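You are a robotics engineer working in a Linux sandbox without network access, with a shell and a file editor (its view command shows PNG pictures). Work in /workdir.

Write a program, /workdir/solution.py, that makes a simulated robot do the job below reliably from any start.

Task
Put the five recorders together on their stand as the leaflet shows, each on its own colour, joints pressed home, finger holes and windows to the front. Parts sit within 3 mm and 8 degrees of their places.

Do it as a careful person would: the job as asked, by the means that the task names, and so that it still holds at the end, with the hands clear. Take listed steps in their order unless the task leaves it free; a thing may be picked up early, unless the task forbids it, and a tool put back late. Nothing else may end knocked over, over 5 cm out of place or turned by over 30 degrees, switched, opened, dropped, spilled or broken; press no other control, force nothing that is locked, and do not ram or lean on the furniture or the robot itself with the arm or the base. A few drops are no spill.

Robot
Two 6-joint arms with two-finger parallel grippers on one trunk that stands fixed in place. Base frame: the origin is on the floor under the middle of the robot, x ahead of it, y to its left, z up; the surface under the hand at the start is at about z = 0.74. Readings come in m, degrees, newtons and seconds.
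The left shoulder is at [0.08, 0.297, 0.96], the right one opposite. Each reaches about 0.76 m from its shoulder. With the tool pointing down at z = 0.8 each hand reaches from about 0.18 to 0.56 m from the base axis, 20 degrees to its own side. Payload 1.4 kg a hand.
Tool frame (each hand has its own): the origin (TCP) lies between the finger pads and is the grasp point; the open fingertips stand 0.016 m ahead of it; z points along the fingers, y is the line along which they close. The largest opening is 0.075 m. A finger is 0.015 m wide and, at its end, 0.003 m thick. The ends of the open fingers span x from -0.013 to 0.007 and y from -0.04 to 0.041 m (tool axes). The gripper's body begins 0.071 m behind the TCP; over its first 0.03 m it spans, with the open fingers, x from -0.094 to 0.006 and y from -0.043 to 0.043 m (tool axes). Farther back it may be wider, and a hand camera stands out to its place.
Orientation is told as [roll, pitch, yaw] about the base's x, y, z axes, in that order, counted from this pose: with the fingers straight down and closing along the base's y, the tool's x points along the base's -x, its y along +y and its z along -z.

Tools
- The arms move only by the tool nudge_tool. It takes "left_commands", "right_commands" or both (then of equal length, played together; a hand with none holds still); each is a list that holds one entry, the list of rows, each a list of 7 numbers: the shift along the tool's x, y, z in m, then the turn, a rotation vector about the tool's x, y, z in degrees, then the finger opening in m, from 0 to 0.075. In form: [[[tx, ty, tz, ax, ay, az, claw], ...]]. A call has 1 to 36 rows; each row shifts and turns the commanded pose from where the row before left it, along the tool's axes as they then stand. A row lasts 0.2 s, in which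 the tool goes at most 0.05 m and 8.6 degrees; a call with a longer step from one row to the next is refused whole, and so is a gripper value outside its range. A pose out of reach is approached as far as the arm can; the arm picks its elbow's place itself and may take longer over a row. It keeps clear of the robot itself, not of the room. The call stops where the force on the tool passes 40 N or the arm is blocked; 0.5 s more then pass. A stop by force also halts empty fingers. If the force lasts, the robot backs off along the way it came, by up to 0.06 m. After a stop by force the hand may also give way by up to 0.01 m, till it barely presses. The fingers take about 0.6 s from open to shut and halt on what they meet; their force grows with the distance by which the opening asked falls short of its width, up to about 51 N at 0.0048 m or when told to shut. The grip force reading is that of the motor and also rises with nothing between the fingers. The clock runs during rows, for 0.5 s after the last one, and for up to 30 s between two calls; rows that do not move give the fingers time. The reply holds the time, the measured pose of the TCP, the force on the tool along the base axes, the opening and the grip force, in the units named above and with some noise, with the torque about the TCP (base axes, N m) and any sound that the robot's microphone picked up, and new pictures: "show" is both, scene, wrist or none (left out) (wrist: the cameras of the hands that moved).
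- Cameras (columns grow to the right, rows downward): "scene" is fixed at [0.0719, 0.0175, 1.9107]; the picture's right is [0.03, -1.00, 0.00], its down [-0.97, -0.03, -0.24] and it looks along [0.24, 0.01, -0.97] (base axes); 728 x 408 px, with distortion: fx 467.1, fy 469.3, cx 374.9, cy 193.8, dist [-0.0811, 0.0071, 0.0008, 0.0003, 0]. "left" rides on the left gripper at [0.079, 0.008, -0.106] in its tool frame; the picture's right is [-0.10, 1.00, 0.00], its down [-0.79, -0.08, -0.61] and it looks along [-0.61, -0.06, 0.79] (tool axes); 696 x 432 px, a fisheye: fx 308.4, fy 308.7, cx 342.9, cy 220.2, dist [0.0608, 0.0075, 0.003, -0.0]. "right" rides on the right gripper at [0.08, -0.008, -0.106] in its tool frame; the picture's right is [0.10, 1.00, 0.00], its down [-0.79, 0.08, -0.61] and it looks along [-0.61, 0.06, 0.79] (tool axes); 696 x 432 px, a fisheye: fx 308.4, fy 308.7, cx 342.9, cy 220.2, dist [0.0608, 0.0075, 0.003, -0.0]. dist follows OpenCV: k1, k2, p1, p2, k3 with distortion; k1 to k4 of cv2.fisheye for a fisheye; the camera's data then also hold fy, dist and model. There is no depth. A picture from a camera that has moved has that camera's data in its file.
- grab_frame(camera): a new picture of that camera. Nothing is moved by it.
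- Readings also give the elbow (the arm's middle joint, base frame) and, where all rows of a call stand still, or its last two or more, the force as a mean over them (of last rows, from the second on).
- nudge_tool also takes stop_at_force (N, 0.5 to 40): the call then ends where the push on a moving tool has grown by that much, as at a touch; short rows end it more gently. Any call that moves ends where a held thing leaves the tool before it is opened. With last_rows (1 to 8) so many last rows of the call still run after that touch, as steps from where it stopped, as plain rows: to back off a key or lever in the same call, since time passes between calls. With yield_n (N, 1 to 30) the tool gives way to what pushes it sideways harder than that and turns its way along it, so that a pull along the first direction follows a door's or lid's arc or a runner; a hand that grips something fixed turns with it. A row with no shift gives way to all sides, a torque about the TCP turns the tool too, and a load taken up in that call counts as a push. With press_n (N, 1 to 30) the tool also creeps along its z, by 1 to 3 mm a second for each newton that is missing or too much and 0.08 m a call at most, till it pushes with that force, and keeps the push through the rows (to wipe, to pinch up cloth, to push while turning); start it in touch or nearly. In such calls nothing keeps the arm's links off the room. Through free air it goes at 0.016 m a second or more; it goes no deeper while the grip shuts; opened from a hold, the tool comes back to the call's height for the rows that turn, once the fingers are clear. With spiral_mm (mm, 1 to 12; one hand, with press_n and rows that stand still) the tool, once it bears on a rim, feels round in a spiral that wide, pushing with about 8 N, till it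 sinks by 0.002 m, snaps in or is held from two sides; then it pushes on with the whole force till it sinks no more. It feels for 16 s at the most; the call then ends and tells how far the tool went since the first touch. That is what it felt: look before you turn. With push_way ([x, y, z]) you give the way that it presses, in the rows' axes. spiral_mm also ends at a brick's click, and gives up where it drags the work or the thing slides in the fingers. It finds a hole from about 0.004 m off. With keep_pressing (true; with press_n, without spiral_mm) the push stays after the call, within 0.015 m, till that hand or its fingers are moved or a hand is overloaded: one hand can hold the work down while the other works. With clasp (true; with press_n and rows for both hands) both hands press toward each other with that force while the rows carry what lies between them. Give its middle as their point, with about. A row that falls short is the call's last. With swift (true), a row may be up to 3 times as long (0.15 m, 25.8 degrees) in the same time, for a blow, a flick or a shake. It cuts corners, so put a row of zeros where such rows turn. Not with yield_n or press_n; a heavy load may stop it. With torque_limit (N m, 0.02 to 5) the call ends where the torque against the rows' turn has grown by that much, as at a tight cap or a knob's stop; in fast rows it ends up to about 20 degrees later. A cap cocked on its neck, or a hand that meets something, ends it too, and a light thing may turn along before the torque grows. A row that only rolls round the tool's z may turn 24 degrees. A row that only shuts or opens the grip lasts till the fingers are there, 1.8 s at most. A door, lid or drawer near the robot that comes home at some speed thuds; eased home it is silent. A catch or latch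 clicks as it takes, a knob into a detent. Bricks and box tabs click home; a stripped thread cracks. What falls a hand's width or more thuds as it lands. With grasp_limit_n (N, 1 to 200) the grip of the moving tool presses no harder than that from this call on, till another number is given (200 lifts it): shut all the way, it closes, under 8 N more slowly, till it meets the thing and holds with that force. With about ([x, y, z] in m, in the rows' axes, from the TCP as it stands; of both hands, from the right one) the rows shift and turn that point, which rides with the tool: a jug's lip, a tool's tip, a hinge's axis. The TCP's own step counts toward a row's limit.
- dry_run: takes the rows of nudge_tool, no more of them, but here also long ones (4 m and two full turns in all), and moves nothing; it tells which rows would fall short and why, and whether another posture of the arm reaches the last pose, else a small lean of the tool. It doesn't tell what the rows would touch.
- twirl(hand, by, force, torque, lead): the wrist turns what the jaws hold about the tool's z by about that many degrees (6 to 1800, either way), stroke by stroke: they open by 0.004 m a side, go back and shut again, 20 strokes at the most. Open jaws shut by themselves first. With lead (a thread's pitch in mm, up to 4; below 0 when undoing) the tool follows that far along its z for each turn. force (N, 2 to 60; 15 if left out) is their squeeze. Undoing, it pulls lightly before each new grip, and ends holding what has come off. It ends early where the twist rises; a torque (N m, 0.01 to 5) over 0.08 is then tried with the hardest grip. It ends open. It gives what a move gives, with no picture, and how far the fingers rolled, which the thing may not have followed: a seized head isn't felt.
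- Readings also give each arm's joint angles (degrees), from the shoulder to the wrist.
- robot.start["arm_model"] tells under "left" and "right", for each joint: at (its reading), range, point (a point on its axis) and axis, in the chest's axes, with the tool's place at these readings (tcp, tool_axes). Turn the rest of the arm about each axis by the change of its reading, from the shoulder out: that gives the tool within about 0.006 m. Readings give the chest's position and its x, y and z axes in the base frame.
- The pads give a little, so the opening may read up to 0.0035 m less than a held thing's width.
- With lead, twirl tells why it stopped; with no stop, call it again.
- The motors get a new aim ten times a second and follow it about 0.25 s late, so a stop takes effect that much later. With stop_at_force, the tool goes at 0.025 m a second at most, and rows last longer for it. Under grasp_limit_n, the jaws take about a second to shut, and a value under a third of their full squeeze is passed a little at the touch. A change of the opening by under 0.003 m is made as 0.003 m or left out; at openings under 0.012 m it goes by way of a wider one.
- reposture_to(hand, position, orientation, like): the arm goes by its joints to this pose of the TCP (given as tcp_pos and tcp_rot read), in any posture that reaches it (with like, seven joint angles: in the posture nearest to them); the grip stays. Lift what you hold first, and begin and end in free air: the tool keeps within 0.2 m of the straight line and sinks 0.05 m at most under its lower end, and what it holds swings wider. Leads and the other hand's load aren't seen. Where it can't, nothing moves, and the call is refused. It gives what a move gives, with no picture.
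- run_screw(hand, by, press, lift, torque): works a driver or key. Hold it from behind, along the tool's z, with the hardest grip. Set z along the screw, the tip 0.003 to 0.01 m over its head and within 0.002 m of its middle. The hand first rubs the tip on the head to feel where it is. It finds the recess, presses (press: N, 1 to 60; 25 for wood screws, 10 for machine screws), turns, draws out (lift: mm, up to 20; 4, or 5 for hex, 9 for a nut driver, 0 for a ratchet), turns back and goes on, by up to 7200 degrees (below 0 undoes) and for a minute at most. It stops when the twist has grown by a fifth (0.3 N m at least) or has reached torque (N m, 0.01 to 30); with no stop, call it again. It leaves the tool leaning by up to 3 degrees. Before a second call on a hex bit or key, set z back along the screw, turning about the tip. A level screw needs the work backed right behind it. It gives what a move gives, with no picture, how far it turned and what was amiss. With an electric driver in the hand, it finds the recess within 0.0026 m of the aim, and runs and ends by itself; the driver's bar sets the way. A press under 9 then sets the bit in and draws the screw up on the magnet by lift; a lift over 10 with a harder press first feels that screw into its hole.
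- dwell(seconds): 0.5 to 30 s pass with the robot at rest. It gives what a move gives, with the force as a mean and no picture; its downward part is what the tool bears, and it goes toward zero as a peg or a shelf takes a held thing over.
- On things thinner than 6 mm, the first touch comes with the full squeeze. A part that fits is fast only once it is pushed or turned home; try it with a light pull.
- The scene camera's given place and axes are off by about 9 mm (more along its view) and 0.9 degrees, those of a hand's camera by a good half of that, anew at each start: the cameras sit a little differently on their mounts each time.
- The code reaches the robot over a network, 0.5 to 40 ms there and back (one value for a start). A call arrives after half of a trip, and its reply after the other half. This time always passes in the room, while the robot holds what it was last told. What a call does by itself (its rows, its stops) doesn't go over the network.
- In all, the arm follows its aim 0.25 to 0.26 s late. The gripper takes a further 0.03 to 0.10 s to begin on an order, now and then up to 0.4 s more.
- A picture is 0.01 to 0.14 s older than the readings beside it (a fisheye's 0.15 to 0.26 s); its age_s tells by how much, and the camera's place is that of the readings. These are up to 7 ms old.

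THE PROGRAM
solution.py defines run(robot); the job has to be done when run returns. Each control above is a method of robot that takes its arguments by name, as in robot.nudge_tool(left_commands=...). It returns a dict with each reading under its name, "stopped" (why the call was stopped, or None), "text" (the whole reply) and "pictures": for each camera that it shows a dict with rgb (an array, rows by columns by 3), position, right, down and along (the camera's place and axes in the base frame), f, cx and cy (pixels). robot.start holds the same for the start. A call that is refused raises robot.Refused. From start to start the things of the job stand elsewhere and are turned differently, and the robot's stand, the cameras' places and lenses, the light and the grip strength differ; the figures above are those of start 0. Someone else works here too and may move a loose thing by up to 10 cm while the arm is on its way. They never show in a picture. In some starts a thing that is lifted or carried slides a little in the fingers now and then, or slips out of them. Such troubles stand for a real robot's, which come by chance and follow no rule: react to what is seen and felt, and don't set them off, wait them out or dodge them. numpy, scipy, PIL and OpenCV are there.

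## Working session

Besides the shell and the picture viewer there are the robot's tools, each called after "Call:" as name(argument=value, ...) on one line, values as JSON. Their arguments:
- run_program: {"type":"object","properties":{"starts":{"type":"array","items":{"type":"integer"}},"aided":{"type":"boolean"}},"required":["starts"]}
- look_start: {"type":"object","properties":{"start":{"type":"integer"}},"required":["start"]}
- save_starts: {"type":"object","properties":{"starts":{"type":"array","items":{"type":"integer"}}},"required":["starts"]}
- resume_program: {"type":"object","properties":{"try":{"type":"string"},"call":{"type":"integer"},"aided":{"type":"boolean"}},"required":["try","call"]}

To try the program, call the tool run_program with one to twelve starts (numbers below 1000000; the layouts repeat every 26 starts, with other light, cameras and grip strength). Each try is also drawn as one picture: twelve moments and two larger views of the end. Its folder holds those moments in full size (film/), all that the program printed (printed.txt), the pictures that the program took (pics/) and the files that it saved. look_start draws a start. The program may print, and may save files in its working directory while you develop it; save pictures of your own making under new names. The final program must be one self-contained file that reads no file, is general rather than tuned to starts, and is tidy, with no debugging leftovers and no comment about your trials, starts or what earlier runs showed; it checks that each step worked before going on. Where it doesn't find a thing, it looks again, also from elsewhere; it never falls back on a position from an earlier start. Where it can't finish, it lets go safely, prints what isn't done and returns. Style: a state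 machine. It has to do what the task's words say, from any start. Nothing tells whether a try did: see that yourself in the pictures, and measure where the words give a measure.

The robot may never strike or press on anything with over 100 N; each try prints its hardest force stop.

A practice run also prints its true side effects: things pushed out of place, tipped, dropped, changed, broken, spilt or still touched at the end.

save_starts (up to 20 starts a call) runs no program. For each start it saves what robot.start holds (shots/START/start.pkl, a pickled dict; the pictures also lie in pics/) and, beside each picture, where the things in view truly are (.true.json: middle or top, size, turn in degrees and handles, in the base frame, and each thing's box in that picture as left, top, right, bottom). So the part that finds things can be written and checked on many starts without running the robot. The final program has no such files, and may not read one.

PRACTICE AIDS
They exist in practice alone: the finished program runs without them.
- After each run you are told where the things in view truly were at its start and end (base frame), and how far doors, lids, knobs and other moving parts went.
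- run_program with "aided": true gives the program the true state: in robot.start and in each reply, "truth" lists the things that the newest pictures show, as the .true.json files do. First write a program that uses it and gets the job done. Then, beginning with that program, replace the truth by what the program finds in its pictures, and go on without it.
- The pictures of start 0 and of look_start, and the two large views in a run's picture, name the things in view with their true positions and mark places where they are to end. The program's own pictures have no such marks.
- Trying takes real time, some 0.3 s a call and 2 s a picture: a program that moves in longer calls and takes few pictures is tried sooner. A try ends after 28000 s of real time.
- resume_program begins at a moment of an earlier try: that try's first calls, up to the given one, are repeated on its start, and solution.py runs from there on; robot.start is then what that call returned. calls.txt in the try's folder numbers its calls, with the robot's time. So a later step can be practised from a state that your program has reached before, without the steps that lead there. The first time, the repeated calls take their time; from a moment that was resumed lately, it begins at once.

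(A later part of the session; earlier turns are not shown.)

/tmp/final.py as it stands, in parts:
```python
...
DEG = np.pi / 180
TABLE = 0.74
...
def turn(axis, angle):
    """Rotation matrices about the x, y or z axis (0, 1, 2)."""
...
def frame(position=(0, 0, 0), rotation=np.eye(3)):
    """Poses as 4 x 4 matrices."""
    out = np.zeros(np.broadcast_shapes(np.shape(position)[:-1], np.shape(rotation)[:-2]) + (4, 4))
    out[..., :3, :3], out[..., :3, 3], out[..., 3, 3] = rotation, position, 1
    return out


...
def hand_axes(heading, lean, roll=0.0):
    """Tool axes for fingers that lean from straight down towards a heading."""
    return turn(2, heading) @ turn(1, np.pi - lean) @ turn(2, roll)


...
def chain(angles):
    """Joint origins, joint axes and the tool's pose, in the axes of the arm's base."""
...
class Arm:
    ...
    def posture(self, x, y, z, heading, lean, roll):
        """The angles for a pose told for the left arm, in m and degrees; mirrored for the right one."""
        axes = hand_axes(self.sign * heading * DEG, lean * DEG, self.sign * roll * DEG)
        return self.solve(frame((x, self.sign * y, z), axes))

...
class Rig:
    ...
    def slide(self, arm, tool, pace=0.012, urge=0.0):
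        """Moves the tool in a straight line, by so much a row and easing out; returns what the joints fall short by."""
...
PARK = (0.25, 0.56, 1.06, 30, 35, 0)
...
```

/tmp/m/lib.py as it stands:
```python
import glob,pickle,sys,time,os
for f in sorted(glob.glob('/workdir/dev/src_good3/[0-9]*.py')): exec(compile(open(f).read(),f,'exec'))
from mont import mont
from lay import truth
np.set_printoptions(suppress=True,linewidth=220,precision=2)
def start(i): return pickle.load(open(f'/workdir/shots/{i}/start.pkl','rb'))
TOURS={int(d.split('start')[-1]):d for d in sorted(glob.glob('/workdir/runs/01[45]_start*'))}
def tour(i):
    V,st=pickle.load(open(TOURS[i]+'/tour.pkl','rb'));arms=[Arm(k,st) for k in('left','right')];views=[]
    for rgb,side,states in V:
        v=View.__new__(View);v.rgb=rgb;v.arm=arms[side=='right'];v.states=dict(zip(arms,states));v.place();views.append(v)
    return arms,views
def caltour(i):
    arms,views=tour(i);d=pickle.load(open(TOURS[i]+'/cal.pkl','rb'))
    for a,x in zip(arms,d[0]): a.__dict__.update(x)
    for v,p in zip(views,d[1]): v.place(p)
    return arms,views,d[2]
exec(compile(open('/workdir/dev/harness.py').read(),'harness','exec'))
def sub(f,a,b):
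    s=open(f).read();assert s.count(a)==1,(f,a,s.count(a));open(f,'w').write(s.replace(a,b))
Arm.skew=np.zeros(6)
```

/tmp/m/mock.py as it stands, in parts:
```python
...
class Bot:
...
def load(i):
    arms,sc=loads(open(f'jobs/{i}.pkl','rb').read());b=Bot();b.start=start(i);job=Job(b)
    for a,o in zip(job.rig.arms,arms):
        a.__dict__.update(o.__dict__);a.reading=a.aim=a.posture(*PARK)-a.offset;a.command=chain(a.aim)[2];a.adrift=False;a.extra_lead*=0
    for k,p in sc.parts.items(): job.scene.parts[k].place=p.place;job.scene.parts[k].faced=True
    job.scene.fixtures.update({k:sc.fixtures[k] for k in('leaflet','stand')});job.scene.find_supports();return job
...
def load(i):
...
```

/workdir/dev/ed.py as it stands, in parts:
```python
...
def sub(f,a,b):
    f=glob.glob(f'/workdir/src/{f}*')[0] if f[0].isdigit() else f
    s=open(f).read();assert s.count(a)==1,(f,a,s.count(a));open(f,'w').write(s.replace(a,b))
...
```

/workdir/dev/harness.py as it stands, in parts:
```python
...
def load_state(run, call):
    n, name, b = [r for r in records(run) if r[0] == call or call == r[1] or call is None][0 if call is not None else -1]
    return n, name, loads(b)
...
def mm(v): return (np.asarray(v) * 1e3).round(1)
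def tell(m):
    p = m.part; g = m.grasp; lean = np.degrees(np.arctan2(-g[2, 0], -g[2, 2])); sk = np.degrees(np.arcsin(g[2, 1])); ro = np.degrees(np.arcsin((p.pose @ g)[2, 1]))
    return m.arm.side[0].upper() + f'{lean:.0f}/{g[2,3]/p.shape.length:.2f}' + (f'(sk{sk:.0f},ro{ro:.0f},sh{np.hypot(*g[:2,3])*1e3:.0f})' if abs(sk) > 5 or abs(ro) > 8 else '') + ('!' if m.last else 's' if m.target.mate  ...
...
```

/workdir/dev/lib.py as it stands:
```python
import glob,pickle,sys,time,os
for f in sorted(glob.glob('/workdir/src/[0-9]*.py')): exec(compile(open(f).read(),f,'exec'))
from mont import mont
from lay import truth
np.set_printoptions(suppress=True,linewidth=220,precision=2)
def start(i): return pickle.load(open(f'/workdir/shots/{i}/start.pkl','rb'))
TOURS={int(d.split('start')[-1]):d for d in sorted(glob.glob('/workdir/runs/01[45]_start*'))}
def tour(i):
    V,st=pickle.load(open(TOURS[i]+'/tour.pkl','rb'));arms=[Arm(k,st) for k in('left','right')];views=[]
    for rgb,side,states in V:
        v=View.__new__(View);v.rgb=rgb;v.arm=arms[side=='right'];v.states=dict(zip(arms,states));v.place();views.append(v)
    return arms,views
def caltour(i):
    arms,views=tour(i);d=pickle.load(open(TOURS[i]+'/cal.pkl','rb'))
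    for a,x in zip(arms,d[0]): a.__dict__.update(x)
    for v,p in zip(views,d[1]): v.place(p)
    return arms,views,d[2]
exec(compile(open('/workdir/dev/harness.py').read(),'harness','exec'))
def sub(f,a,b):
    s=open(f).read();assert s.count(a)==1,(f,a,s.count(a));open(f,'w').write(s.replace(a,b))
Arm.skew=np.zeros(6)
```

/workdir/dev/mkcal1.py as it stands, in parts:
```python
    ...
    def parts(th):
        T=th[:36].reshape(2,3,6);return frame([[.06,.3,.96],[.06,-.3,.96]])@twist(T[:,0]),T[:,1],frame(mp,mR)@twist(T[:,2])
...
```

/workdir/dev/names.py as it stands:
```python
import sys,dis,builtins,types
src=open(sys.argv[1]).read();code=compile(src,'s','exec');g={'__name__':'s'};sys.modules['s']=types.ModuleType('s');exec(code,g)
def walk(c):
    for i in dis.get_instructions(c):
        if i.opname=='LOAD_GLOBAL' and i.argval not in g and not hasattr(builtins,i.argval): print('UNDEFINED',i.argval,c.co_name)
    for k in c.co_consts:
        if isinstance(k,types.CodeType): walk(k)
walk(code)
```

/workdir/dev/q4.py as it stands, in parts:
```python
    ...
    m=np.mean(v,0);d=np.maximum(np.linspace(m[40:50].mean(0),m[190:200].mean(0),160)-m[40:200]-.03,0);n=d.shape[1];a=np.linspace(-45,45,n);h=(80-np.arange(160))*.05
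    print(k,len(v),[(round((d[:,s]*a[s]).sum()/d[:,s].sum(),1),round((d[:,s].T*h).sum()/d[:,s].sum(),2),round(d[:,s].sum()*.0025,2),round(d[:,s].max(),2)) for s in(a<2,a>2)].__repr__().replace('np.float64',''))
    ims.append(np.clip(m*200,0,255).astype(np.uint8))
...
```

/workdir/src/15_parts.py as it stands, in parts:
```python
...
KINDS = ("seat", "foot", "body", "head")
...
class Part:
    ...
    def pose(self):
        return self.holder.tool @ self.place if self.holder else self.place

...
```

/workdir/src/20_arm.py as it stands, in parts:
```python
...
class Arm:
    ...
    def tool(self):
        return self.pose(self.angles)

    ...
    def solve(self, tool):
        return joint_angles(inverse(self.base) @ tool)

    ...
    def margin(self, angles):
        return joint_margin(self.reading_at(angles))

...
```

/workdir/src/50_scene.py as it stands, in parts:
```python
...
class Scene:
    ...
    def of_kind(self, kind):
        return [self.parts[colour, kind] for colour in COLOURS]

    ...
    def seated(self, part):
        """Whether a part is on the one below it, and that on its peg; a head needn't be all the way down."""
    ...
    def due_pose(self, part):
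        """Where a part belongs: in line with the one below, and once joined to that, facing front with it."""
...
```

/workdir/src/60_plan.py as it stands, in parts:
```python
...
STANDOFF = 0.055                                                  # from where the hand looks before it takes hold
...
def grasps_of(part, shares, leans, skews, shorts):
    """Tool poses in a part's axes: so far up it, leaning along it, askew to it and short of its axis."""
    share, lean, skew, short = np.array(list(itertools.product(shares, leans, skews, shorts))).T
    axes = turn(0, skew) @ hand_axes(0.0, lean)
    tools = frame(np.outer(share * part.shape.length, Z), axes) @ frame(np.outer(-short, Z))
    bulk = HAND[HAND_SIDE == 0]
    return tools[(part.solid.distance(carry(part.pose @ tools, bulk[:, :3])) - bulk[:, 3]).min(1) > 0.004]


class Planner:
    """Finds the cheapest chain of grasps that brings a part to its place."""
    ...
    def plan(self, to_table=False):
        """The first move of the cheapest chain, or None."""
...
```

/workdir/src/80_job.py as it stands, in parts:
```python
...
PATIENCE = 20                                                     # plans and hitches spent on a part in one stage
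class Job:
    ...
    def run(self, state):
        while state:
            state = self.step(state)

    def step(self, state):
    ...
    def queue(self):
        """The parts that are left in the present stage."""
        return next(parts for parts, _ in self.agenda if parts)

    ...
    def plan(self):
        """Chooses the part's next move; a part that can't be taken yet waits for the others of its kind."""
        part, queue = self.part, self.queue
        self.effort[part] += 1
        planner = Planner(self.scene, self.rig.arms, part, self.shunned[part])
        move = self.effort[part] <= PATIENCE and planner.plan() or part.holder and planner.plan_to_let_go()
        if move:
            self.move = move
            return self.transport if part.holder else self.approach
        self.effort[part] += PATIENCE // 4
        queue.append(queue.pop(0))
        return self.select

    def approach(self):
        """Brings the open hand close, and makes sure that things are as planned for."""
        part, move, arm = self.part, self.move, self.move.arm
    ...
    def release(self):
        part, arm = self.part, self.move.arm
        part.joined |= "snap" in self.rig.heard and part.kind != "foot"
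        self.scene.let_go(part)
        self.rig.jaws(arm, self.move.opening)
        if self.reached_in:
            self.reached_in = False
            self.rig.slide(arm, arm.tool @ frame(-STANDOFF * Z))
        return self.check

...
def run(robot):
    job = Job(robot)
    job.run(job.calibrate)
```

```bash
cd /workdir/dev; cat mock.py ed.py; sed -n 1,40p simscene.py
```

```text
# offline state-machine test with ideal perception: python mock.py [-v] layouts...
from vis import *
import lib
class Bot:
    class Refused(Exception): pass
def drive(s,aims,show='none'):
    N[0]+=1
    for a,w in aims.items():
        for aim in a.stations(w):
            a.row_to(aim);a.reading=np.clip(a.reading,aim-a.lead(aim,1),aim-a.lead(aim,-1))
        a.width=a.opening or .026
def push(s,arm,tool,force,rows=3):
    if joint_margin(arm.aim_to_push(arm.solve(tool),force))<0: raise Hitch("can't push")
    if force[2]<-25: s.heard+='snap'
def face_stack(s,p,v): p.faced=p.sure=True
Rig.drive=drive;Rig.look=lambda s,*a:[];Rig.push=push;Rig.trim=lambda s,arm,tip,goal:s.slide(arm,frame(goal-arm.landing(tip,goal[2])[0])@arm.tool)
Scene.sight=lambda *a:True;Scene.gauge=lambda *a,**k:None;Scene.gone=lambda *a:[];Scene.face_stack=face_stack
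lib.print=lambda *a:OUT.append('{'+str(a[0])+'}');import builtins
V='-v' in sys.argv
def load(i):
    arms,sc=loads(open(f'jobs/{i}.pkl','rb').read());b=Bot();b.start=start(i);job=Job(b)
    for a,o in zip(job.rig.arms,arms):
        a.__dict__.update(o.__dict__);a.reading=a.aim=a.posture(*PARK)-a.offset;a.command=chain(a.aim)[2];a.adrift=False;a.extra_lead*=0
    for k,p in sc.parts.items(): job.scene.parts[k].place=p.place;job.scene.parts[k].faced=True
    job.scene.fixtures.update({k:sc.fixtures[k] for k in('leaflet','stand')});job.scene.find_supports();return job
STANDS={14:(.4,.05,3),15:(.45,.05,9),16:(.45,-.1,9),17:(.55,-.05,20),19:(.45,-.05,9),23:(.4,.1,13),25:(.45,0,9),8:(.45,0,9)}
_load=load
def load(i):
    seed,i=divmod(i,100)
    if not seed and i not in STANDS: return _load(i)
    b=Bot();b.start=start(i);job=Job(b);g=np.random.default_rng(seed*100+i);T=truth(i);sc=job.scene
    for a in job.rig.arms:
        a.offset=g.normal(0,[1,.4,.6,2.3,1.8,2.4])*DEG;a.reading=a.aim=a.posture(*PARK)-a.offset;a.command=chain(a.aim)[2];a.adrift=False
    old=loads(open(f'jobs/{STANDS[i][2] if i in STANDS else i}.pkl','rb').read())[1]
    xy=T['recorder stand']['centre'][:2] if 'recorder stand' in T else STANDS[i][:2] if i in STANDS else old.fixtures['stand'].pose[:2,3]
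    st=frame([*xy,TABLE+STAND_SIZE[2]],turn(2,np.pi))
    for seat,spot in zip(sc.of_kind('seat'),SEATS): seat.place=st@frame(spot)
    sc.fixtures.update(leaflet=old.fixtures['leaflet'],stand=Solid(st@frame(-STAND_SIZE/2*Z),STAND_SIZE/2))
    for p in sc.pieces: p.place=true_part(T[f'{p.colour} recorder {p.kind}']).place;p.faced=True
    sc.find_supports();return job
def log(*a):
    if a[0]=='  plan': MOVES.setdefault(str(job.part),[]).append(str(a[1]).split()[0]+('' if str(job.part) in MOVES else '('+str(a[1]).split()[-1]+')'))
    if a[0]=='  route' and not a[1]: OUT.append(f'noroute({job.part})')
lib.log=log
if __name__=='__main__':
  for i in [int(x) for x in sys.argv[1:] if x.isdigit()]:
    OUT,MOVES,N=[],{},[0];job=load(i);t=time.time();job.run(job.select)
    builtins.print(i,'moves',sum(map(len,MOVES.values())),'calls',N[0],'t%.0f'%(time.time()-t),*[k[:2]+k.split()[1][0]+':'+''.join(v) for k,v in MOVES.items() if V or len(v)>2],*OUT[:8],flush=True)
import glob
def sub(f,a,b):
    f=glob.glob(f'/workdir/src/{f}*')[0] if f[0].isdigit() else f
    s=open(f).read();assert s.count(a)==1,(f,a,s.count(a));open(f,'w').write(s.replace(a,b))
def between(f,a,b,new):
    f=glob.glob(f'/workdir/src/{f}*')[0];s=open(f).read();i=s.index(a);j=s.index(b,i) if b else len(s);open(f,'w').write(s[:i]+new+s[j:])
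from vis import *
import json
def layout(i):
    """Scene from truth; stand and leaflet estimated from the scene picture's projection."""
    st=start(i);arms=[Arm(k,st) for k in('left','right')];sc=Scene();T=truth(i)
    for n,t in T.items():
        if n.split()[-1] in KINDS: p=true_part(t);sc.parts[p.colour,p.kind].place=p.place
    return st,arms,sc,T
if __name__=='__main__':
    for i in range(26):
        st,arms,sc,T=layout(i);print(i,len(sc.known),[k for k in T if k.split()[-1] not in KINDS],end='; ')
```

```bash
cd /workdir/dev && cat > f5.py <<'E'
import mock
from mock import *
lib.log=lambda *a:None
R={}
for i in range(26):
    job=mock.load(100+i);s=job.scene;g=np.random.default_rng(i)
    lying={p:p.place for p in s.of_kind('head')}
    for kind in KINDS[1:3]:
        for q in s.of_kind(kind): q.place=s.due_pose(q);q.faced=q.sure=True;q.joined=kind!='foot'
    for p in s.of_kind('head'):
        for q in lying: q.place=None
        for k,(roll,dz) in enumerate([(5,-.0007),(2,-.002)]):
            if p.colour in('cream','brown') and k: continue
            p.place=frame(dz*Z)@lying[p]@frame(rotation=turn(2,roll*DEG))
            m=Planner(s,job.rig.arms,p).plan();R[i,p.colour,k]=m.cost if m else np.inf
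pickle.dump(R,open(sys.argv[1],'wb'))
E
export OMP_NUM_THREADS=1 OPENBLAS_NUM_THREADS=1; (python f5.py f5_old.pkl &) ; sleep 10; python - <<'E'
from ed import *
sub('60',"""    axes = turn(0, skew) @ hand_axes(0.0, lean)
""","""    upward = 0.0 if part.upright else np.arctan2(part.pose[2, 1], part.pose[2, 0])
    axes = turn(2, upward) @ turn(0, skew) @ hand_axes(0.0, lean)
""")
E
timeout 560 python f5.py f5_new.pkl; ls f5*; grep -n "def upright" -A12 ../src/15_parts.py; grep -n "def cost" -A14 ../src/55_room.py
```

```text
f5.py
f5_new.pkl
123:    def upright(self):
124-        return self.pose[2, 2] > 0.9
125-
126-    @property
127-    def solid(self):
128-        radius = self.shape.radius_at(0.01) if self.kind == "seat" else self.shape.radius
129-        return Solid(self.pose @ frame(self.shape.length / 2 * Z), self.shape.length / 2 * Z, radius)
130-
131-    @property
132-    def bottom(self):
133-        return carry(self.pose, self.shape.rings)[..., 2].min()
134-
135-
49:    def cost(self, angles, opening, least, plenty):
50-        """What speaks against each of these postures, given the least and an ample gap for each ball."""
51-        cost = self.arm.strain(angles)
52-        able = np.isfinite(cost)
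53-        if able.any():
54-            balls = self.balls(angles[able], np.broadcast_to(opening, able.shape)[able, None, None])
55-            cost[able] += shortfall(self.gaps(balls), least, plenty).max(-1)
56-        return cost
57-
58-    def route(self, goal, opening):
59-        """Joint angles by way of which the arm gets to a posture, if need be back along its trail; or None."""
60-        ends = np.array([self.arm.angles, goal])
61-        end_balls = self.balls(ends, opening)
62-        end_gaps = self.gaps(end_balls)
63-
```

```bash
cd /workdir/dev && while pgrep -f f5.py >/dev/null && [ ! -f f5_old.pkl ]; do sleep 3; done; cat > f6.py <<'E'
import pickle,sys,numpy as np
a,b=(pickle.load(open(f,'rb')) for f in sys.argv[1:3])
for R in (a,b):
    v=np.array(list(R.values()));print(len(v),'none',np.isinf(v).sum(),'>5',(v>5).sum(),'median',np.median(v).round(2),[k for k in R if np.isinf(R[k])])
print('worse',[(k,round(a[k],1),round(b[k],1)) for k in a if b[k]>a[k]+.5])
E
python f6.py f5_old.pkl f5_new.pkl | sed 's/np.float64//g'
```

```text
208 none 3 >5 191 median 6.1 [(8, 'brown', 0), (10, 'green', 0), (10, 'green', 1)]
208 none 4 >5 101 median 4.31 [(8, 'brown', 0), (10, 'green', 0), (10, 'green', 1), (11, 'brown', 0)]
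worse [((4, 'blue', 1), (5.2), (5.9)), ((8, 'red', 1), (3.8), (5.8)), ((11, 'brown', 0), (7.1), inf), ((23, 'blue', 1), (3.7), (5.7))]
```

```bash
cd /workdir/dev && python - <<'E'
from ed import *
sub('80','''        """Chooses the part's next move; a part that can't be taken yet waits for the others of its kind."""''',
'''        """Chooses the part's next move. One that can't be taken waits for the others, and is then looked at anew."""''')
sub('80','''        queue.append(queue.pop(0))
        return self.select
''','''        queue.append(queue.pop(0))
        if PATIENCE / 2 < self.effort[part] < PATIENCE and not self.scene.seated(part):
            self.missing.append(part)
        return self.select
''')
E
cat > f4.py <<'E'
from lib import *
n,name,job=load_state('044_start170','select');s=job.scene
p=s.parts['red','head'];p0=pickle.load(open('f3.pkl','rb'));LOUD.append(1)
for dz in (0,-.001,-.002,-.003,-.004,.002):
  for roll in (0,3):
    p.place=frame(dz*Z)@p0@frame(rotation=turn(2,roll*DEG));print(dz,roll,mm(p.bottom-TABLE),end='');Planner(s,job.rig.arms,p).plan()
E
export OMP_NUM_THREADS=1 OPENBLAS_NUM_THREADS=1; (timeout 500 python mock.py 108 110 111 > m1.txt 2>&1 &); python f4.py;  timeout 400 python mock.py 114 116 ; sleep 20; cat m1.txt
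```

```text
0 0 -1.2  plan L-45/0.58t c3.8 1.5s
0 3 -1.2  plan L-45/0.58t c3.8 1.3s
-0.001 0 -2.2  plan L-45/0.75t c4.0 1.3s
-0.001 3 -2.2  plan L-45/0.75t c4.0 1.3s
-0.002 0 -3.2  plan L-90/0.55l c6.0 2.0s
-0.002 3 -3.2  plan L-90/0.55l c6.0 2.0s
-0.003 0 -4.2  plan L-40/0.58t c3.8 2.3s
-0.003 3 -4.2  plan L-40/0.58t c3.8 2.3s
-0.004 0 -5.2  plan L-40/0.58t c3.9 2.4s
-0.004 3 -5.2  plan L-40/0.58t c3.9 2.3s
0.002 0 0.8  plan L-45/0.58t c3.5 1.3s
0.002 3 0.8  plan L-45/0.58t c3.5 1.4s
114 moves 22 calls 302 t29 blh:L90/0.38lL55/0.40tL45/0.55! grh:L-100/0.54lL55/0.58tL55/0.55!
116 moves 23 calls 313 t30 reh:L90/0.38lL55/0.58tL30/0.38! crh:R-90/0.72lL65/0.56tL40/0.55!
Traceback (most recent call last):
  File "/workdir/dev/mock.py", line 47, in <module>
    OUT,MOVES,N=[],{},[0];job=load(i);t=time.time();job.run(job.select)
                                                    ~~~~~~~^^^^^^^^^^^^
  File "/workdir/src/80_job.py", line 35, in run
    state = self.step(state)
  File "/workdir/src/80_job.py", line 39, in step
    return state()
  File "/workdir/src/80_job.py", line 365, in locate
    if scene.retrieve(part, haunts, middle, self.pilot.look_round(middle)):
       ~~~~~~~~~~~~~~^^^^^^^^^^^^^^^^^^^^^^^^^^^^^^^^^^^^^^^^^^^^^^^^^^^^^
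  File "/workdir/src/50_scene.py", line 280, in retrieve
    self.find([part], Votes(views, np.clip(middle[:2] + [[-0.24], [0.24]], *TABLE_CORNERS)), views)
    ~~~~~~~~~^^^^^^^^^^^^^^^^^^^^^^^^^^^^^^^^^^^^^^^^^^^^^^^^^^^^^^^^^^^^^^^^^^^^^^^^^^^^^^^^^^^^^^
  File "/workdir/src/50_scene.py", line 252, in find
    votes.strike(self.fixtures[name], 0.007)
                 ~~~~~~~~~~~~~^^^^^^
KeyError: 'prop'
```

```bash
cd /workdir/dev && sed -i 's/^Scene.sight=lambda \*a:True;/Scene.retrieve=lambda s,p,*a:OUT.append(f"relook({p})") or True\nScene.sight=lambda *a:True;/' mock.py; export OMP_NUM_THREADS=1 OPENBLAS_NUM_THREADS=1; (timeout 560 python mock.py $(seq 100 112) > m1.txt 2>&1 &); timeout 560 python mock.py $(seq 113 125) > m2.txt 2>&1; while pgrep -f "python mock.py" >/dev/null && [ $SECONDS -lt 565 ]; do sleep 2; done; cat m1.txt m2.txt | cut -c1-330
```

```text
100 moves 22 calls 300 t28 reh:L-90/0.38lL55/0.57tL30/0.38! crh:L90/0.38lL55/0.39tL30/0.55!
101 moves 22 calls 301 t32 reh:L90/0.27lL55/0.58tL30/0.38! blh:L90/0.38lL55/0.39tR55/0.38!
102 moves 23 calls 311 t36 reh:L90/0.38lL55/0.58tL30/0.38! crh:L90/0.38lL55/0.39tL40/0.55! grh:L100/0.37lL55/0.41tR40/0.38!
103 moves 22 calls 302 t33 reh:R-90/0.38lL70/0.74tL30/0.38! brh:L-90/0.38lL65/0.56tL45/0.55!
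104 moves 23 calls 312 t35 blh:L130/0.36lL90/0.38lL55/0.39tR45/0.55!
105 moves 25 calls 332 t37 reh:L100/0.37lL55/0.58tL30/0.38! crh:L120/0.71lL55/0.40tL35/0.55! brh:L90/0.38lL55/0.40tL45/0.55! blh:L90/0.38lL55/0.39tL55/0.55!
106 moves 22 calls 307 t35 grh:L140/0.22(sk0,ro10,sh6)lL55/0.58tR40/0.38! blh:L90/0.27lL55/0.40tR45/0.38!
107 moves 21 calls 294 t33 reh:L110/0.36lL55/0.58tL30/0.38! noroute(brown body)
108 moves 30 calls 302 t39 brh:NoneNoneNoneNoneNoneNoneNoneNoneNoneNone crh:L90/0.38lL55/0.40tL35/0.55! grh:L90/0.38lL55/0.58tR50/0.38! relook(brown head) relook(brown head) relook(brown head) relook(brown head) {Not done: the brown head is not in its place}
109 moves 23 calls 311 t33 brh:L100/0.38lL55/0.40tL40/0.72! grh:L110/0.53lL55/0.58tL65/0.72!
110 moves 23 calls 310 t33 reh:L-120/0.52lL55/0.57tL30/0.38! blh:L90/0.38lL55/0.39tL50/0.55!
111 moves 21 calls 296 t31 reh:L90/0.38lL55/0.41tL30/0.38!
112 moves 21 calls 290 t29
113 moves 24 calls 320 t33 crh:L90/0.38lL55/0.40tL30/0.55! brh:L-90/0.55lL55/0.56tL35/0.72! blh:L100/0.55lL55/0.40tL40/0.72! grh:L-90/0.38lL55/0.58tL40/0.72!
114 moves 22 calls 302 t31 blh:L90/0.38lL55/0.39tL45/0.55! grh:L-100/0.54lL55/0.58tL55/0.55!
115 moves 22 calls 300 t29 brh:L90/0.27lL55/0.40tL35/0.55! grh:L-90/0.72lL55/0.58tL65/0.72!
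116 moves 23 calls 313 t37 reh:L90/0.38lL55/0.58tL30/0.38! crh:R-90/0.72lL65/0.56tL40/0.55!
117 moves 21 calls 293 t29 brh:L90/0.27lL55/0.39tR45/0.38!
118 moves 20 calls 273 t132 {release (green head): out of reach} noroute(red head) {inspect (red head): the right arm has no free way back} noroute(cream head) {inspect (cream head): the right arm has no free way back} noroute(brown head) {inspect (brown head): the right arm has no free way back} noroute(blue head)
119 moves 21 calls 293 t29 grh:L90/0.27lL55/0.58tR45/0.38!
120 moves 22 calls 302 t37 brh:L-90/0.38lL55/0.56tL50/0.55! noroute(red foot) noroute(red foot)
121 moves 22 calls 301 t29 crh:L-100/0.72lL55/0.39tL30/0.55! blh:L90/0.27lL55/0.39tL45/0.55!
122 moves 25 calls 331 t39 reh:L-90/0.38lL55/0.58tL30/0.38! crh:L-100/0.38lL55/0.56tL30/0.55! brh:L130/0.53lL55/0.39tL40/0.55! blh:L90/0.38lL55/0.39tL50/0.55!
123 moves 22 calls 299 t27 blh:L-55/0.57tL30/0.55tL30/0.72tR35/0.55!
124 moves 21 calls 293 t33 reh:L110/0.53lL55/0.58tL30/0.38!
125 moves 23 calls 313 t34 brh:R90/0.38lR90/0.27lR65/0.33! blh:L90/0.27lL55/0.39tL55/0.38! grh:L90/0.27lL55/0.58tR65/0.72!
```

```bash
cd /workdir/dev && cat ../src/25_rig.py | sed -n 60,141p; sed -n 58,100p ../src/55_room.py; grep -n "def strain" -B8 -A8 ../src/20_arm.py; grep -n "def joint_margin" -A8 ../src/10_geometry.py; cat > f7.py <<'E'
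import mock
from mock import *
mock.OUT,mock.MOVES,mock.N=[],{},[0];job=mock.job=mock.load(int(sys.argv[1]))
st=job.select
while st:
    nm=st.__name__;st=job.step(st)
    if str(job.part)=='green head' and job.move and job.move.part is job.part: builtins.print(nm,tell(job.move),job.move.arm.angles/DEG,job.move.arm.margin(job.move.arm.angles)/DEG)
    if mock.OUT: break
a=job.move.arm
for b in np.linspace(0,STANDOFF,5): q=a.solve(a.tool@frame(-b*Z));builtins.print(q/DEG,a.margin(q)/DEG)
E
python f7.py 118 | tail -22
```

```text
            corners = np.array([arm.angles, *route])
            arm.trail = corners[-2::-1]
            fine = np.vstack([np.linspace(a, b, 20) for a, b in zip(corners, corners[1:])])
            tools = arm.pose(fine)
            steps = np.linalg.norm(untwist(inverse(tools[:-1]) @ tools[1:]).reshape(-1, 2, 3), axis=2)
            clock = np.r_[0, np.cumsum((steps / [ROW_SHIFT, ROW_TURN]).max(1) + 1e-9)]
            count = int(clock[-1] * 1.05) + 3
            pace = np.minimum(np.minimum(np.arange(1, count + 1), np.arange(count, 0, -1)), 3)
            ticks = np.cumsum(pace) / pace.sum() * clock[-1]
            path = list(np.column_stack([np.interp(ticks, clock, joint) for joint in fine.T]))
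            aims[arm], last_stretch[arm] = arm.aims_along(path + path[-1:] * 2), corners[-1] - corners[-2]
        self.drive(aims)
        for arm in routes:
            arm.learn_lead(last_stretch[arm])
            if arm.adrift:
                self.anchor(arm)

    def slide(self, arm, tool, pace=0.012, urge=0.0):
        """Moves the tool in a straight line, by so much a row and easing out; returns what the joints fall short by."""
        step = untwist(inverse(arm.tool) @ tool)
        count = int(max(np.linalg.norm(step[:3]) / pace, np.linalg.norm(step[3:]) / (4 * DEG))) + 2
        ticks = np.cumsum(np.minimum(np.arange(count, 0, -1), 3))
        path = arm.solve(arm.tool @ twist(np.outer(ticks / ticks[-1], step)))
        self.follow(arm, path + urge)
        return path[-1] - arm.angles

    def close_in(self, arm, tool):
        """Advances the fingers to a pose in stages, each making up for what the joints have fallen short by."""
        urge = np.zeros(6)
        for back in (0.024, 0, 0, 0):
            if distance(arm.tool, tool)[0] > 0.002:
                short = self.slide(arm, tool @ frame(-back * Z), 0.008, urge)
                urge += np.clip(short - np.clip(short / 2, -0.15 * DEG, 0.15 * DEG), -0.7 * DEG, 0.7 * DEG)
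        if distance(arm.tool, tool)[0] > 0.007:
            raise Hitch("the hand doesn't get there")

    def follow(self, arm, path):
        """Moves through joint angles, one set a row, and lets the arm settle."""
        if arm.margin(np.array(path)).min() < 1.5 * DEG:
            raise Hitch("out of reach")
        self.drive({arm: arm.aims_along([*path, path[-1], path[-1]])})

    def trim(self, arm, tip, goal):
        """Steers with the wrist till the shoulder alone would bring a point of the tool down on a goal.

        A joint that is eased on sticks and then jumps, so each try takes a run-up from above.
        """
        urge = np.zeros(6)
        for _ in range(10):
            spot, rates = arm.landing(tip, goal[2])
            if np.linalg.norm(goal - spot) < 0.0007:
                return
            change = np.r_[0, 0, 0, np.clip(np.linalg.solve(rates[:2, 3:5], (goal - spot)[:2]), -3 * DEG, 3 * DEG), 0]
            moves = np.linalg.norm(rates * change, axis=0) > 0.00035
            wanted = arm.angles + change * moves
            if not 0.004 < carry(arm.pose(wanted), tip)[2] - goal[2] < 0.012:
                wanted = arm.levelled(wanted, tip, goal[2] + HOVER)
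            run_up = np.outer([1.5, 1.5, 0.9, 0.35, 0], np.sign(arm.rates(wanted, spot)[2]) * DEG)
            self.follow(arm, wanted + (urge + run_up) * moves)
            urge += 0.5 * (wanted - arm.angles) * moves

    def lower(self, arm, tip, height):
        """Brings a point of the tool down by the shoulder alone, gently so as not to shake other joints loose."""
        aim, = arm.aims_along([arm.levelled(arm.angles, tip, height)])
        self.drive({arm: [*np.linspace(arm.aim, aim, 7)[1:], aim]})

    def push(self, arm, tool, force, rows=3):
        """Builds up or eases a force with the tool at a pose."""
        aim = arm.aim_to_push(arm.solve(tool), force)
        if joint_margin(aim) < 0:
            raise Hitch("can't push from here")
        self.drive({arm: [*np.linspace(arm.aim, aim, rows + 1)[1:], aim]})

    def jaws(self, arm, opening):
        arm.opening = opening
        with suppress(Baulk):
            self.drive({arm: [arm.aim] * 2})

    def look(self, *arms):
        """A view from the camera of each of these arms."""
        pictures = self.drive({arm: [arm.aim] for arm in arms}, show="wrist")["pictures"]
        return [View(pictures[arm.side]["rgb"], arm, self.arms) for arm in arms]
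    def route(self, goal, opening):
        """Joint angles by way of which the arm gets to a posture, if need be back along its trail; or None."""
        ends = np.array([self.arm.angles, goal])
        end_balls = self.balls(ends, opening)
        end_gaps = self.gaps(end_balls)

        def travel(a, b):
            return (np.abs(a - b) * [0.55, 0.55, 0.45, 0.25, 0.2, 0.1]).sum(-1)

        def clear(postures, berth):
            balls = self.balls(postures, opening)
            eased = end_gaps[:, None] - 0.002 + 10 * berth * np.linalg.norm(balls - end_balls[:, None], axis=-1)
            return (self.gaps(balls) >= np.minimum(eased.min(0), berth)).all()

        def free(a, b, berth):
            way = np.linspace(a, b, int(travel(a, b) / 0.02) + 3)
            return outreach(way).min() > 0.04 and clear(way[::-5], berth) and clear(way, berth)

        def branches(node, berth):
            lifts = DICE.normal([0, 0, 1], [0.4, 0.4, 0], (8, 3)) * DICE.uniform(0, 0.45, (8, 1)) ** 2
            backs = DICE.normal([0, 0, -0.02, 0, 0, 0], [0, 0, 0.03, 0.12, 0.12, 0.12], (8, 6))
            swings = DICE.normal([0, -0.3, 0, 0, 0, 0], [0.3, 0.25, 0.35, 0.35, 0.3, 0.3], (8, 6))
            lifted = self.arm.solve(frame(lifts) @ self.arm.pose(node) @ twist(backs))
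            vias = DICE.permutation([*lifted, *node + swings])
            vias = vias[(self.arm.margin(vias) > 4 * DEG) & (vias[:, 2] > 20 * DEG)]
            return [via for via in vias[:4] if free(node, via, berth)]

        # Two trees of paths, one from each end, grow till they meet; the gap kept shrinks if that takes long.
        if free(*ends, BERTH):
            return [goal]
        trees = [[[end]] for end in ends]
        for side, berth in zip(itertools.cycle((0, 1)), BERTH * np.minimum(np.linspace(1.25, 0.4, 240), 1)):
            path = trees[side][int(len(trees[side]) * DICE.random() ** 2)]
            for via in branches(path[-1], berth):
                trees[side].append(path + [via])
                rest = min(trees[1 - side], key=lambda other: travel(via, other[-1]) + 0.4 * other[-1][1])
                if free(via, rest[-1], berth):
                    way, route = (path + [via] + rest[::-1])[::1 - 2 * side], []
                    while len(way) > 1:
                        way = way[next(i for i in range(len(way) - 1, 0, -1) if i == 1 or free(way[0], way[i], berth)):]
                        route.append(way[0])
                    return route
        way = [ends[0], *self.arm.trail, goal]
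110-    def posture(self, x, y, z, heading, lean, roll):
111-        """The angles for a pose told for the left arm, in m and degrees; mirrored for the right one."""
112-        axes = hand_axes(self.sign * heading * DEG, lean * DEG, self.sign * roll * DEG)
113-        return self.solve(frame((x, self.sign * y, z), axes))
114-
115-    def margin(self, angles):
116-        return joint_margin(self.reading_at(angles))
117-
118:    def strain(self, angles):
119-        """A cost for postures near a joint's limit or a dead point; infinite for those that won't do."""
120-        reading = self.reading_at(angles, 1)
121-        return (shortfall(np.minimum(joint_margin(reading), joint_margin(angles) + 2 * DEG), 4 * DEG, 20 * DEG)
122-                + shortfall(outreach(reading), 0.06, 0.15)
123-                + shortfall(np.minimum(reading, angles)[..., 2], 22 * DEG, 60 * DEG))
124-
125-    def rates(self, angles, point):
126-        """How fast a point that rides with the tool moves with each joint (3 x 6)."""
142:def joint_margin(angles):
143-    """How far the nearest joint is from its limit; negative where out of reach."""
144-    return np.nan_to_num(np.minimum(angles - JOINT_LOW, JOINT_HIGH - angles), nan=-1.0).min(-1)
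145-
146-
147-def outreach(angles):
148-    """How far the wrist is ahead of the first joint's axis."""
149-    return (chain(angles)[0][..., 4, :] * turn(2, angles[..., 0])[..., 0]).sum(-1)
150-
approach L-100/0.54l c5.5 [-47.6  27.7 113.2  48.7   2.5 -14.4] 34.6664381708001
grasp L-100/0.54l c5.5 [-48.   34.4 118.5  36.8   2.5 -14.8] 46.61529649672046
lift L-100/0.54l c5.5 [-48.   31.1 117.8  40.7   2.5 -14.8] 42.68247422330925
transport L-100/0.54l c5.5 [-64.7  60.1  63.2  65.8  -4.3  25. ] 17.566452166001284
set_down L-100/0.54l c5.5 [-64.7  62.6  63.8  63.9  -4.3  25. ] 19.510695540679748
release L-100/0.54l c5.5 [-65.1  60.6  54.8  74.9  -4.2  24.6] 8.543276752139446
check L-100/0.54l c5.5 [-65.1  60.6  54.8  74.9  -4.2  24.6] 8.543276752139446
select L-100/0.54l c5.5 [-65.1  60.6  54.8  74.9  -4.2  24.6] 8.543276752139446
plan R55/0.30! c2.9 [-59.   -7.5  96.8  59.1 -16.1 -24.4] 28.783177376913624
approach R55/0.30! c2.9 [ 62.3  59.4  71.9  79.5  15.  -23.5] 8.45761752970417
grasp R55/0.30! c2.9 [ 60.3  60.   83.2  67.2  16.  -25.3] 20.73424205621035
lift R55/0.30! c2.9 [ 60.3  57.1  83.5  69.7  16.  -25.3] 18.19792960987367
transport R55/0.30! c2.9 [ -1.5  23.9  84.9  72.5 -55.  -91.6] 15.441948030705685
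align R55/0.30! c2.9 [ -1.5  24.3  87.3  69.6 -54.9 -91.6] 18.303697341053276
insert R55/0.30! c2.9 [ -1.5  26.3  87.2  69.6 -54.9 -91.6] 18.34548386941086
press R55/0.30! c2.9 [ -1.5  26.3  87.2  69.6 -54.9 -91.6] 18.34548386941086
release R55/0.30! c2.9 [ -1.5  26.3  87.2  69.6 -54.9 -91.6] 18.34548386941086
[ -1.5  26.3  87.2  69.6 -54.9 -91.6] 18.34548386941086
[ -3.2  26.8  84.7  74.  -54.8 -94.5] 13.927155659149852
[ -4.9  27.5  81.9  78.4 -54.6 -97.4] 9.50507298680906
[  -6.5   28.4   78.9   82.8  -54.4 -100.2] 5.082775376164375
[  -8.2   29.4   75.8   87.3  -54.  -103. ] 0.6592886597708979
```

```bash
cd /workdir/dev && python - <<'E'
from ed import *
sub('25','''    def follow(self, arm, path):
''','''    def back_off(self, arm, way):
        """Draws the fingers back along themselves by so much, or as far as the joints allow."""
        tools = arm.tool @ frame(np.outer(np.linspace(-way, 0, 12), Z))
        self.slide(arm, tools[np.argmax(arm.margin(arm.solve(tools)) > 2 * DEG)])

    def follow(self, arm, path):
''')
sub('80','''            self.rig.slide(arm, arm.tool @ frame(-STANDOFF * Z))
''','''            self.rig.back_off(arm, STANDOFF)
''')
E
cat > mock2.py <<'E'
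# mock from real surveyed states, with random arm offsets: mock2.py SEED layouts...
import mock
from mock import *
runs={}
for f in sorted(glob.glob('/workdir/runs/0*/states.pkl')):
    d=f.split('/')[-2]
    if int(d[:3])>=37: runs[int(d.split('start')[1])%26]=d
for i in map(int,sys.argv[2:]):
    if i not in runs: continue
    mock.OUT,mock.MOVES,mock.N=OUT,MOVES,N=[],{},[0]
    job=mock.job=load_state(runs[i],'select')[2];b=Bot();job.rig.robot=b;g=np.random.default_rng(int(sys.argv[1])*100+i);job.missing=[]
    for a in job.rig.arms:
        a.skew=np.zeros(6);a.offset=g.normal(0,[1,.4,.6,2.3,1.8,2.4])*DEG;a.reading=a.aim=a.posture(*PARK)-a.offset;a.command=chain(a.aim)[2];a.adrift=False;a.extra_lead*=0
    t=time.time();job.run(job.select)
    builtins.print(i,'moves',sum(map(len,MOVES.values())),*[k[:2]+k.split()[1][0]+':'+''.join(v) for k,v in MOVES.items() if len(v)>3 or 'None' in v],*OUT[:4],flush=True)
E
export OMP_NUM_THREADS=1 OPENBLAS_NUM_THREADS=1; python mock.py 118 | cut -c1-300;  (timeout 520 python mock2.py 1 $(seq 0 12) > m1.txt 2>&1 &); timeout 520 python mock2.py 1 $(seq 13 25) > m2.txt 2>&1; while pgrep -f "python mock2.py" >/dev/null && [ $SECONDS -lt 565 ]; do sleep 2; done; cat m1.txt m2.txt | cut -c1-330
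```

```text
118 moves 20 calls 285 t28
0 moves 22
1 moves 24
2 moves 22
3 moves 22
6 moves 24
7 moves 21
8 moves 23
11 moves 21
12 moves 20
13 moves 24
14 moves 22
15 moves 21
16 moves 23 noroute(brown foot)
17 moves 22 noroute(blue foot)
18 moves 20
19 moves 21
20 moves 24
21 moves 22
22 moves 25
23 moves 23 blh:L-50/0.56tL30/0.55tL30/0.72tR35/0.55!
24 moves 21
25 moves 23
```

```bash
cd /workdir && rm -rf runs/04[34]_*/pics runs/04[34]_*/film; cat src/[0-9]*.py > solution.py && python dev/names.py solution.py; awk 'length>120' solution.py; diff dev/solution_042.py solution.py; md5sum solution.py
```

```text
610a611,615
>     def back_off(self, arm, way):
>         """Draws the fingers back along themselves by so much, or as far as the joints allow."""
>         tools = arm.tool @ frame(np.outer(np.linspace(-way, 0, 12), Z))
>         self.slide(arm, tools[np.argmax(arm.margin(arm.solve(tools)) > 2 * DEG)])
> 
1624c1629,1630
<     axes = turn(0, skew) @ hand_axes(0.0, lean)
---
>     upward = 0.0 if part.upright else np.arctan2(part.pose[2, 1], part.pose[2, 0])
>     axes = turn(2, upward) @ turn(0, skew) @ hand_axes(0.0, lean)
1994c2000
<         """Chooses the part's next move; a part that can't be taken yet waits for the others of its kind."""
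---
>         """Chooses the part's next move. One that can't be taken waits for the others, and is then looked at anew."""
2003a2010,2011
>         if PATIENCE / 2 < self.effort[part] < PATIENCE and not self.scene.seated(part):
>             self.missing.append(part)
2201c2209
<             self.rig.slide(arm, arm.tool @ frame(-STANDOFF * Z))
---
>             self.rig.back_off(arm, STANDOFF)
f4a24388acfdbf8048844ac8b86c8da4  solution.py
```

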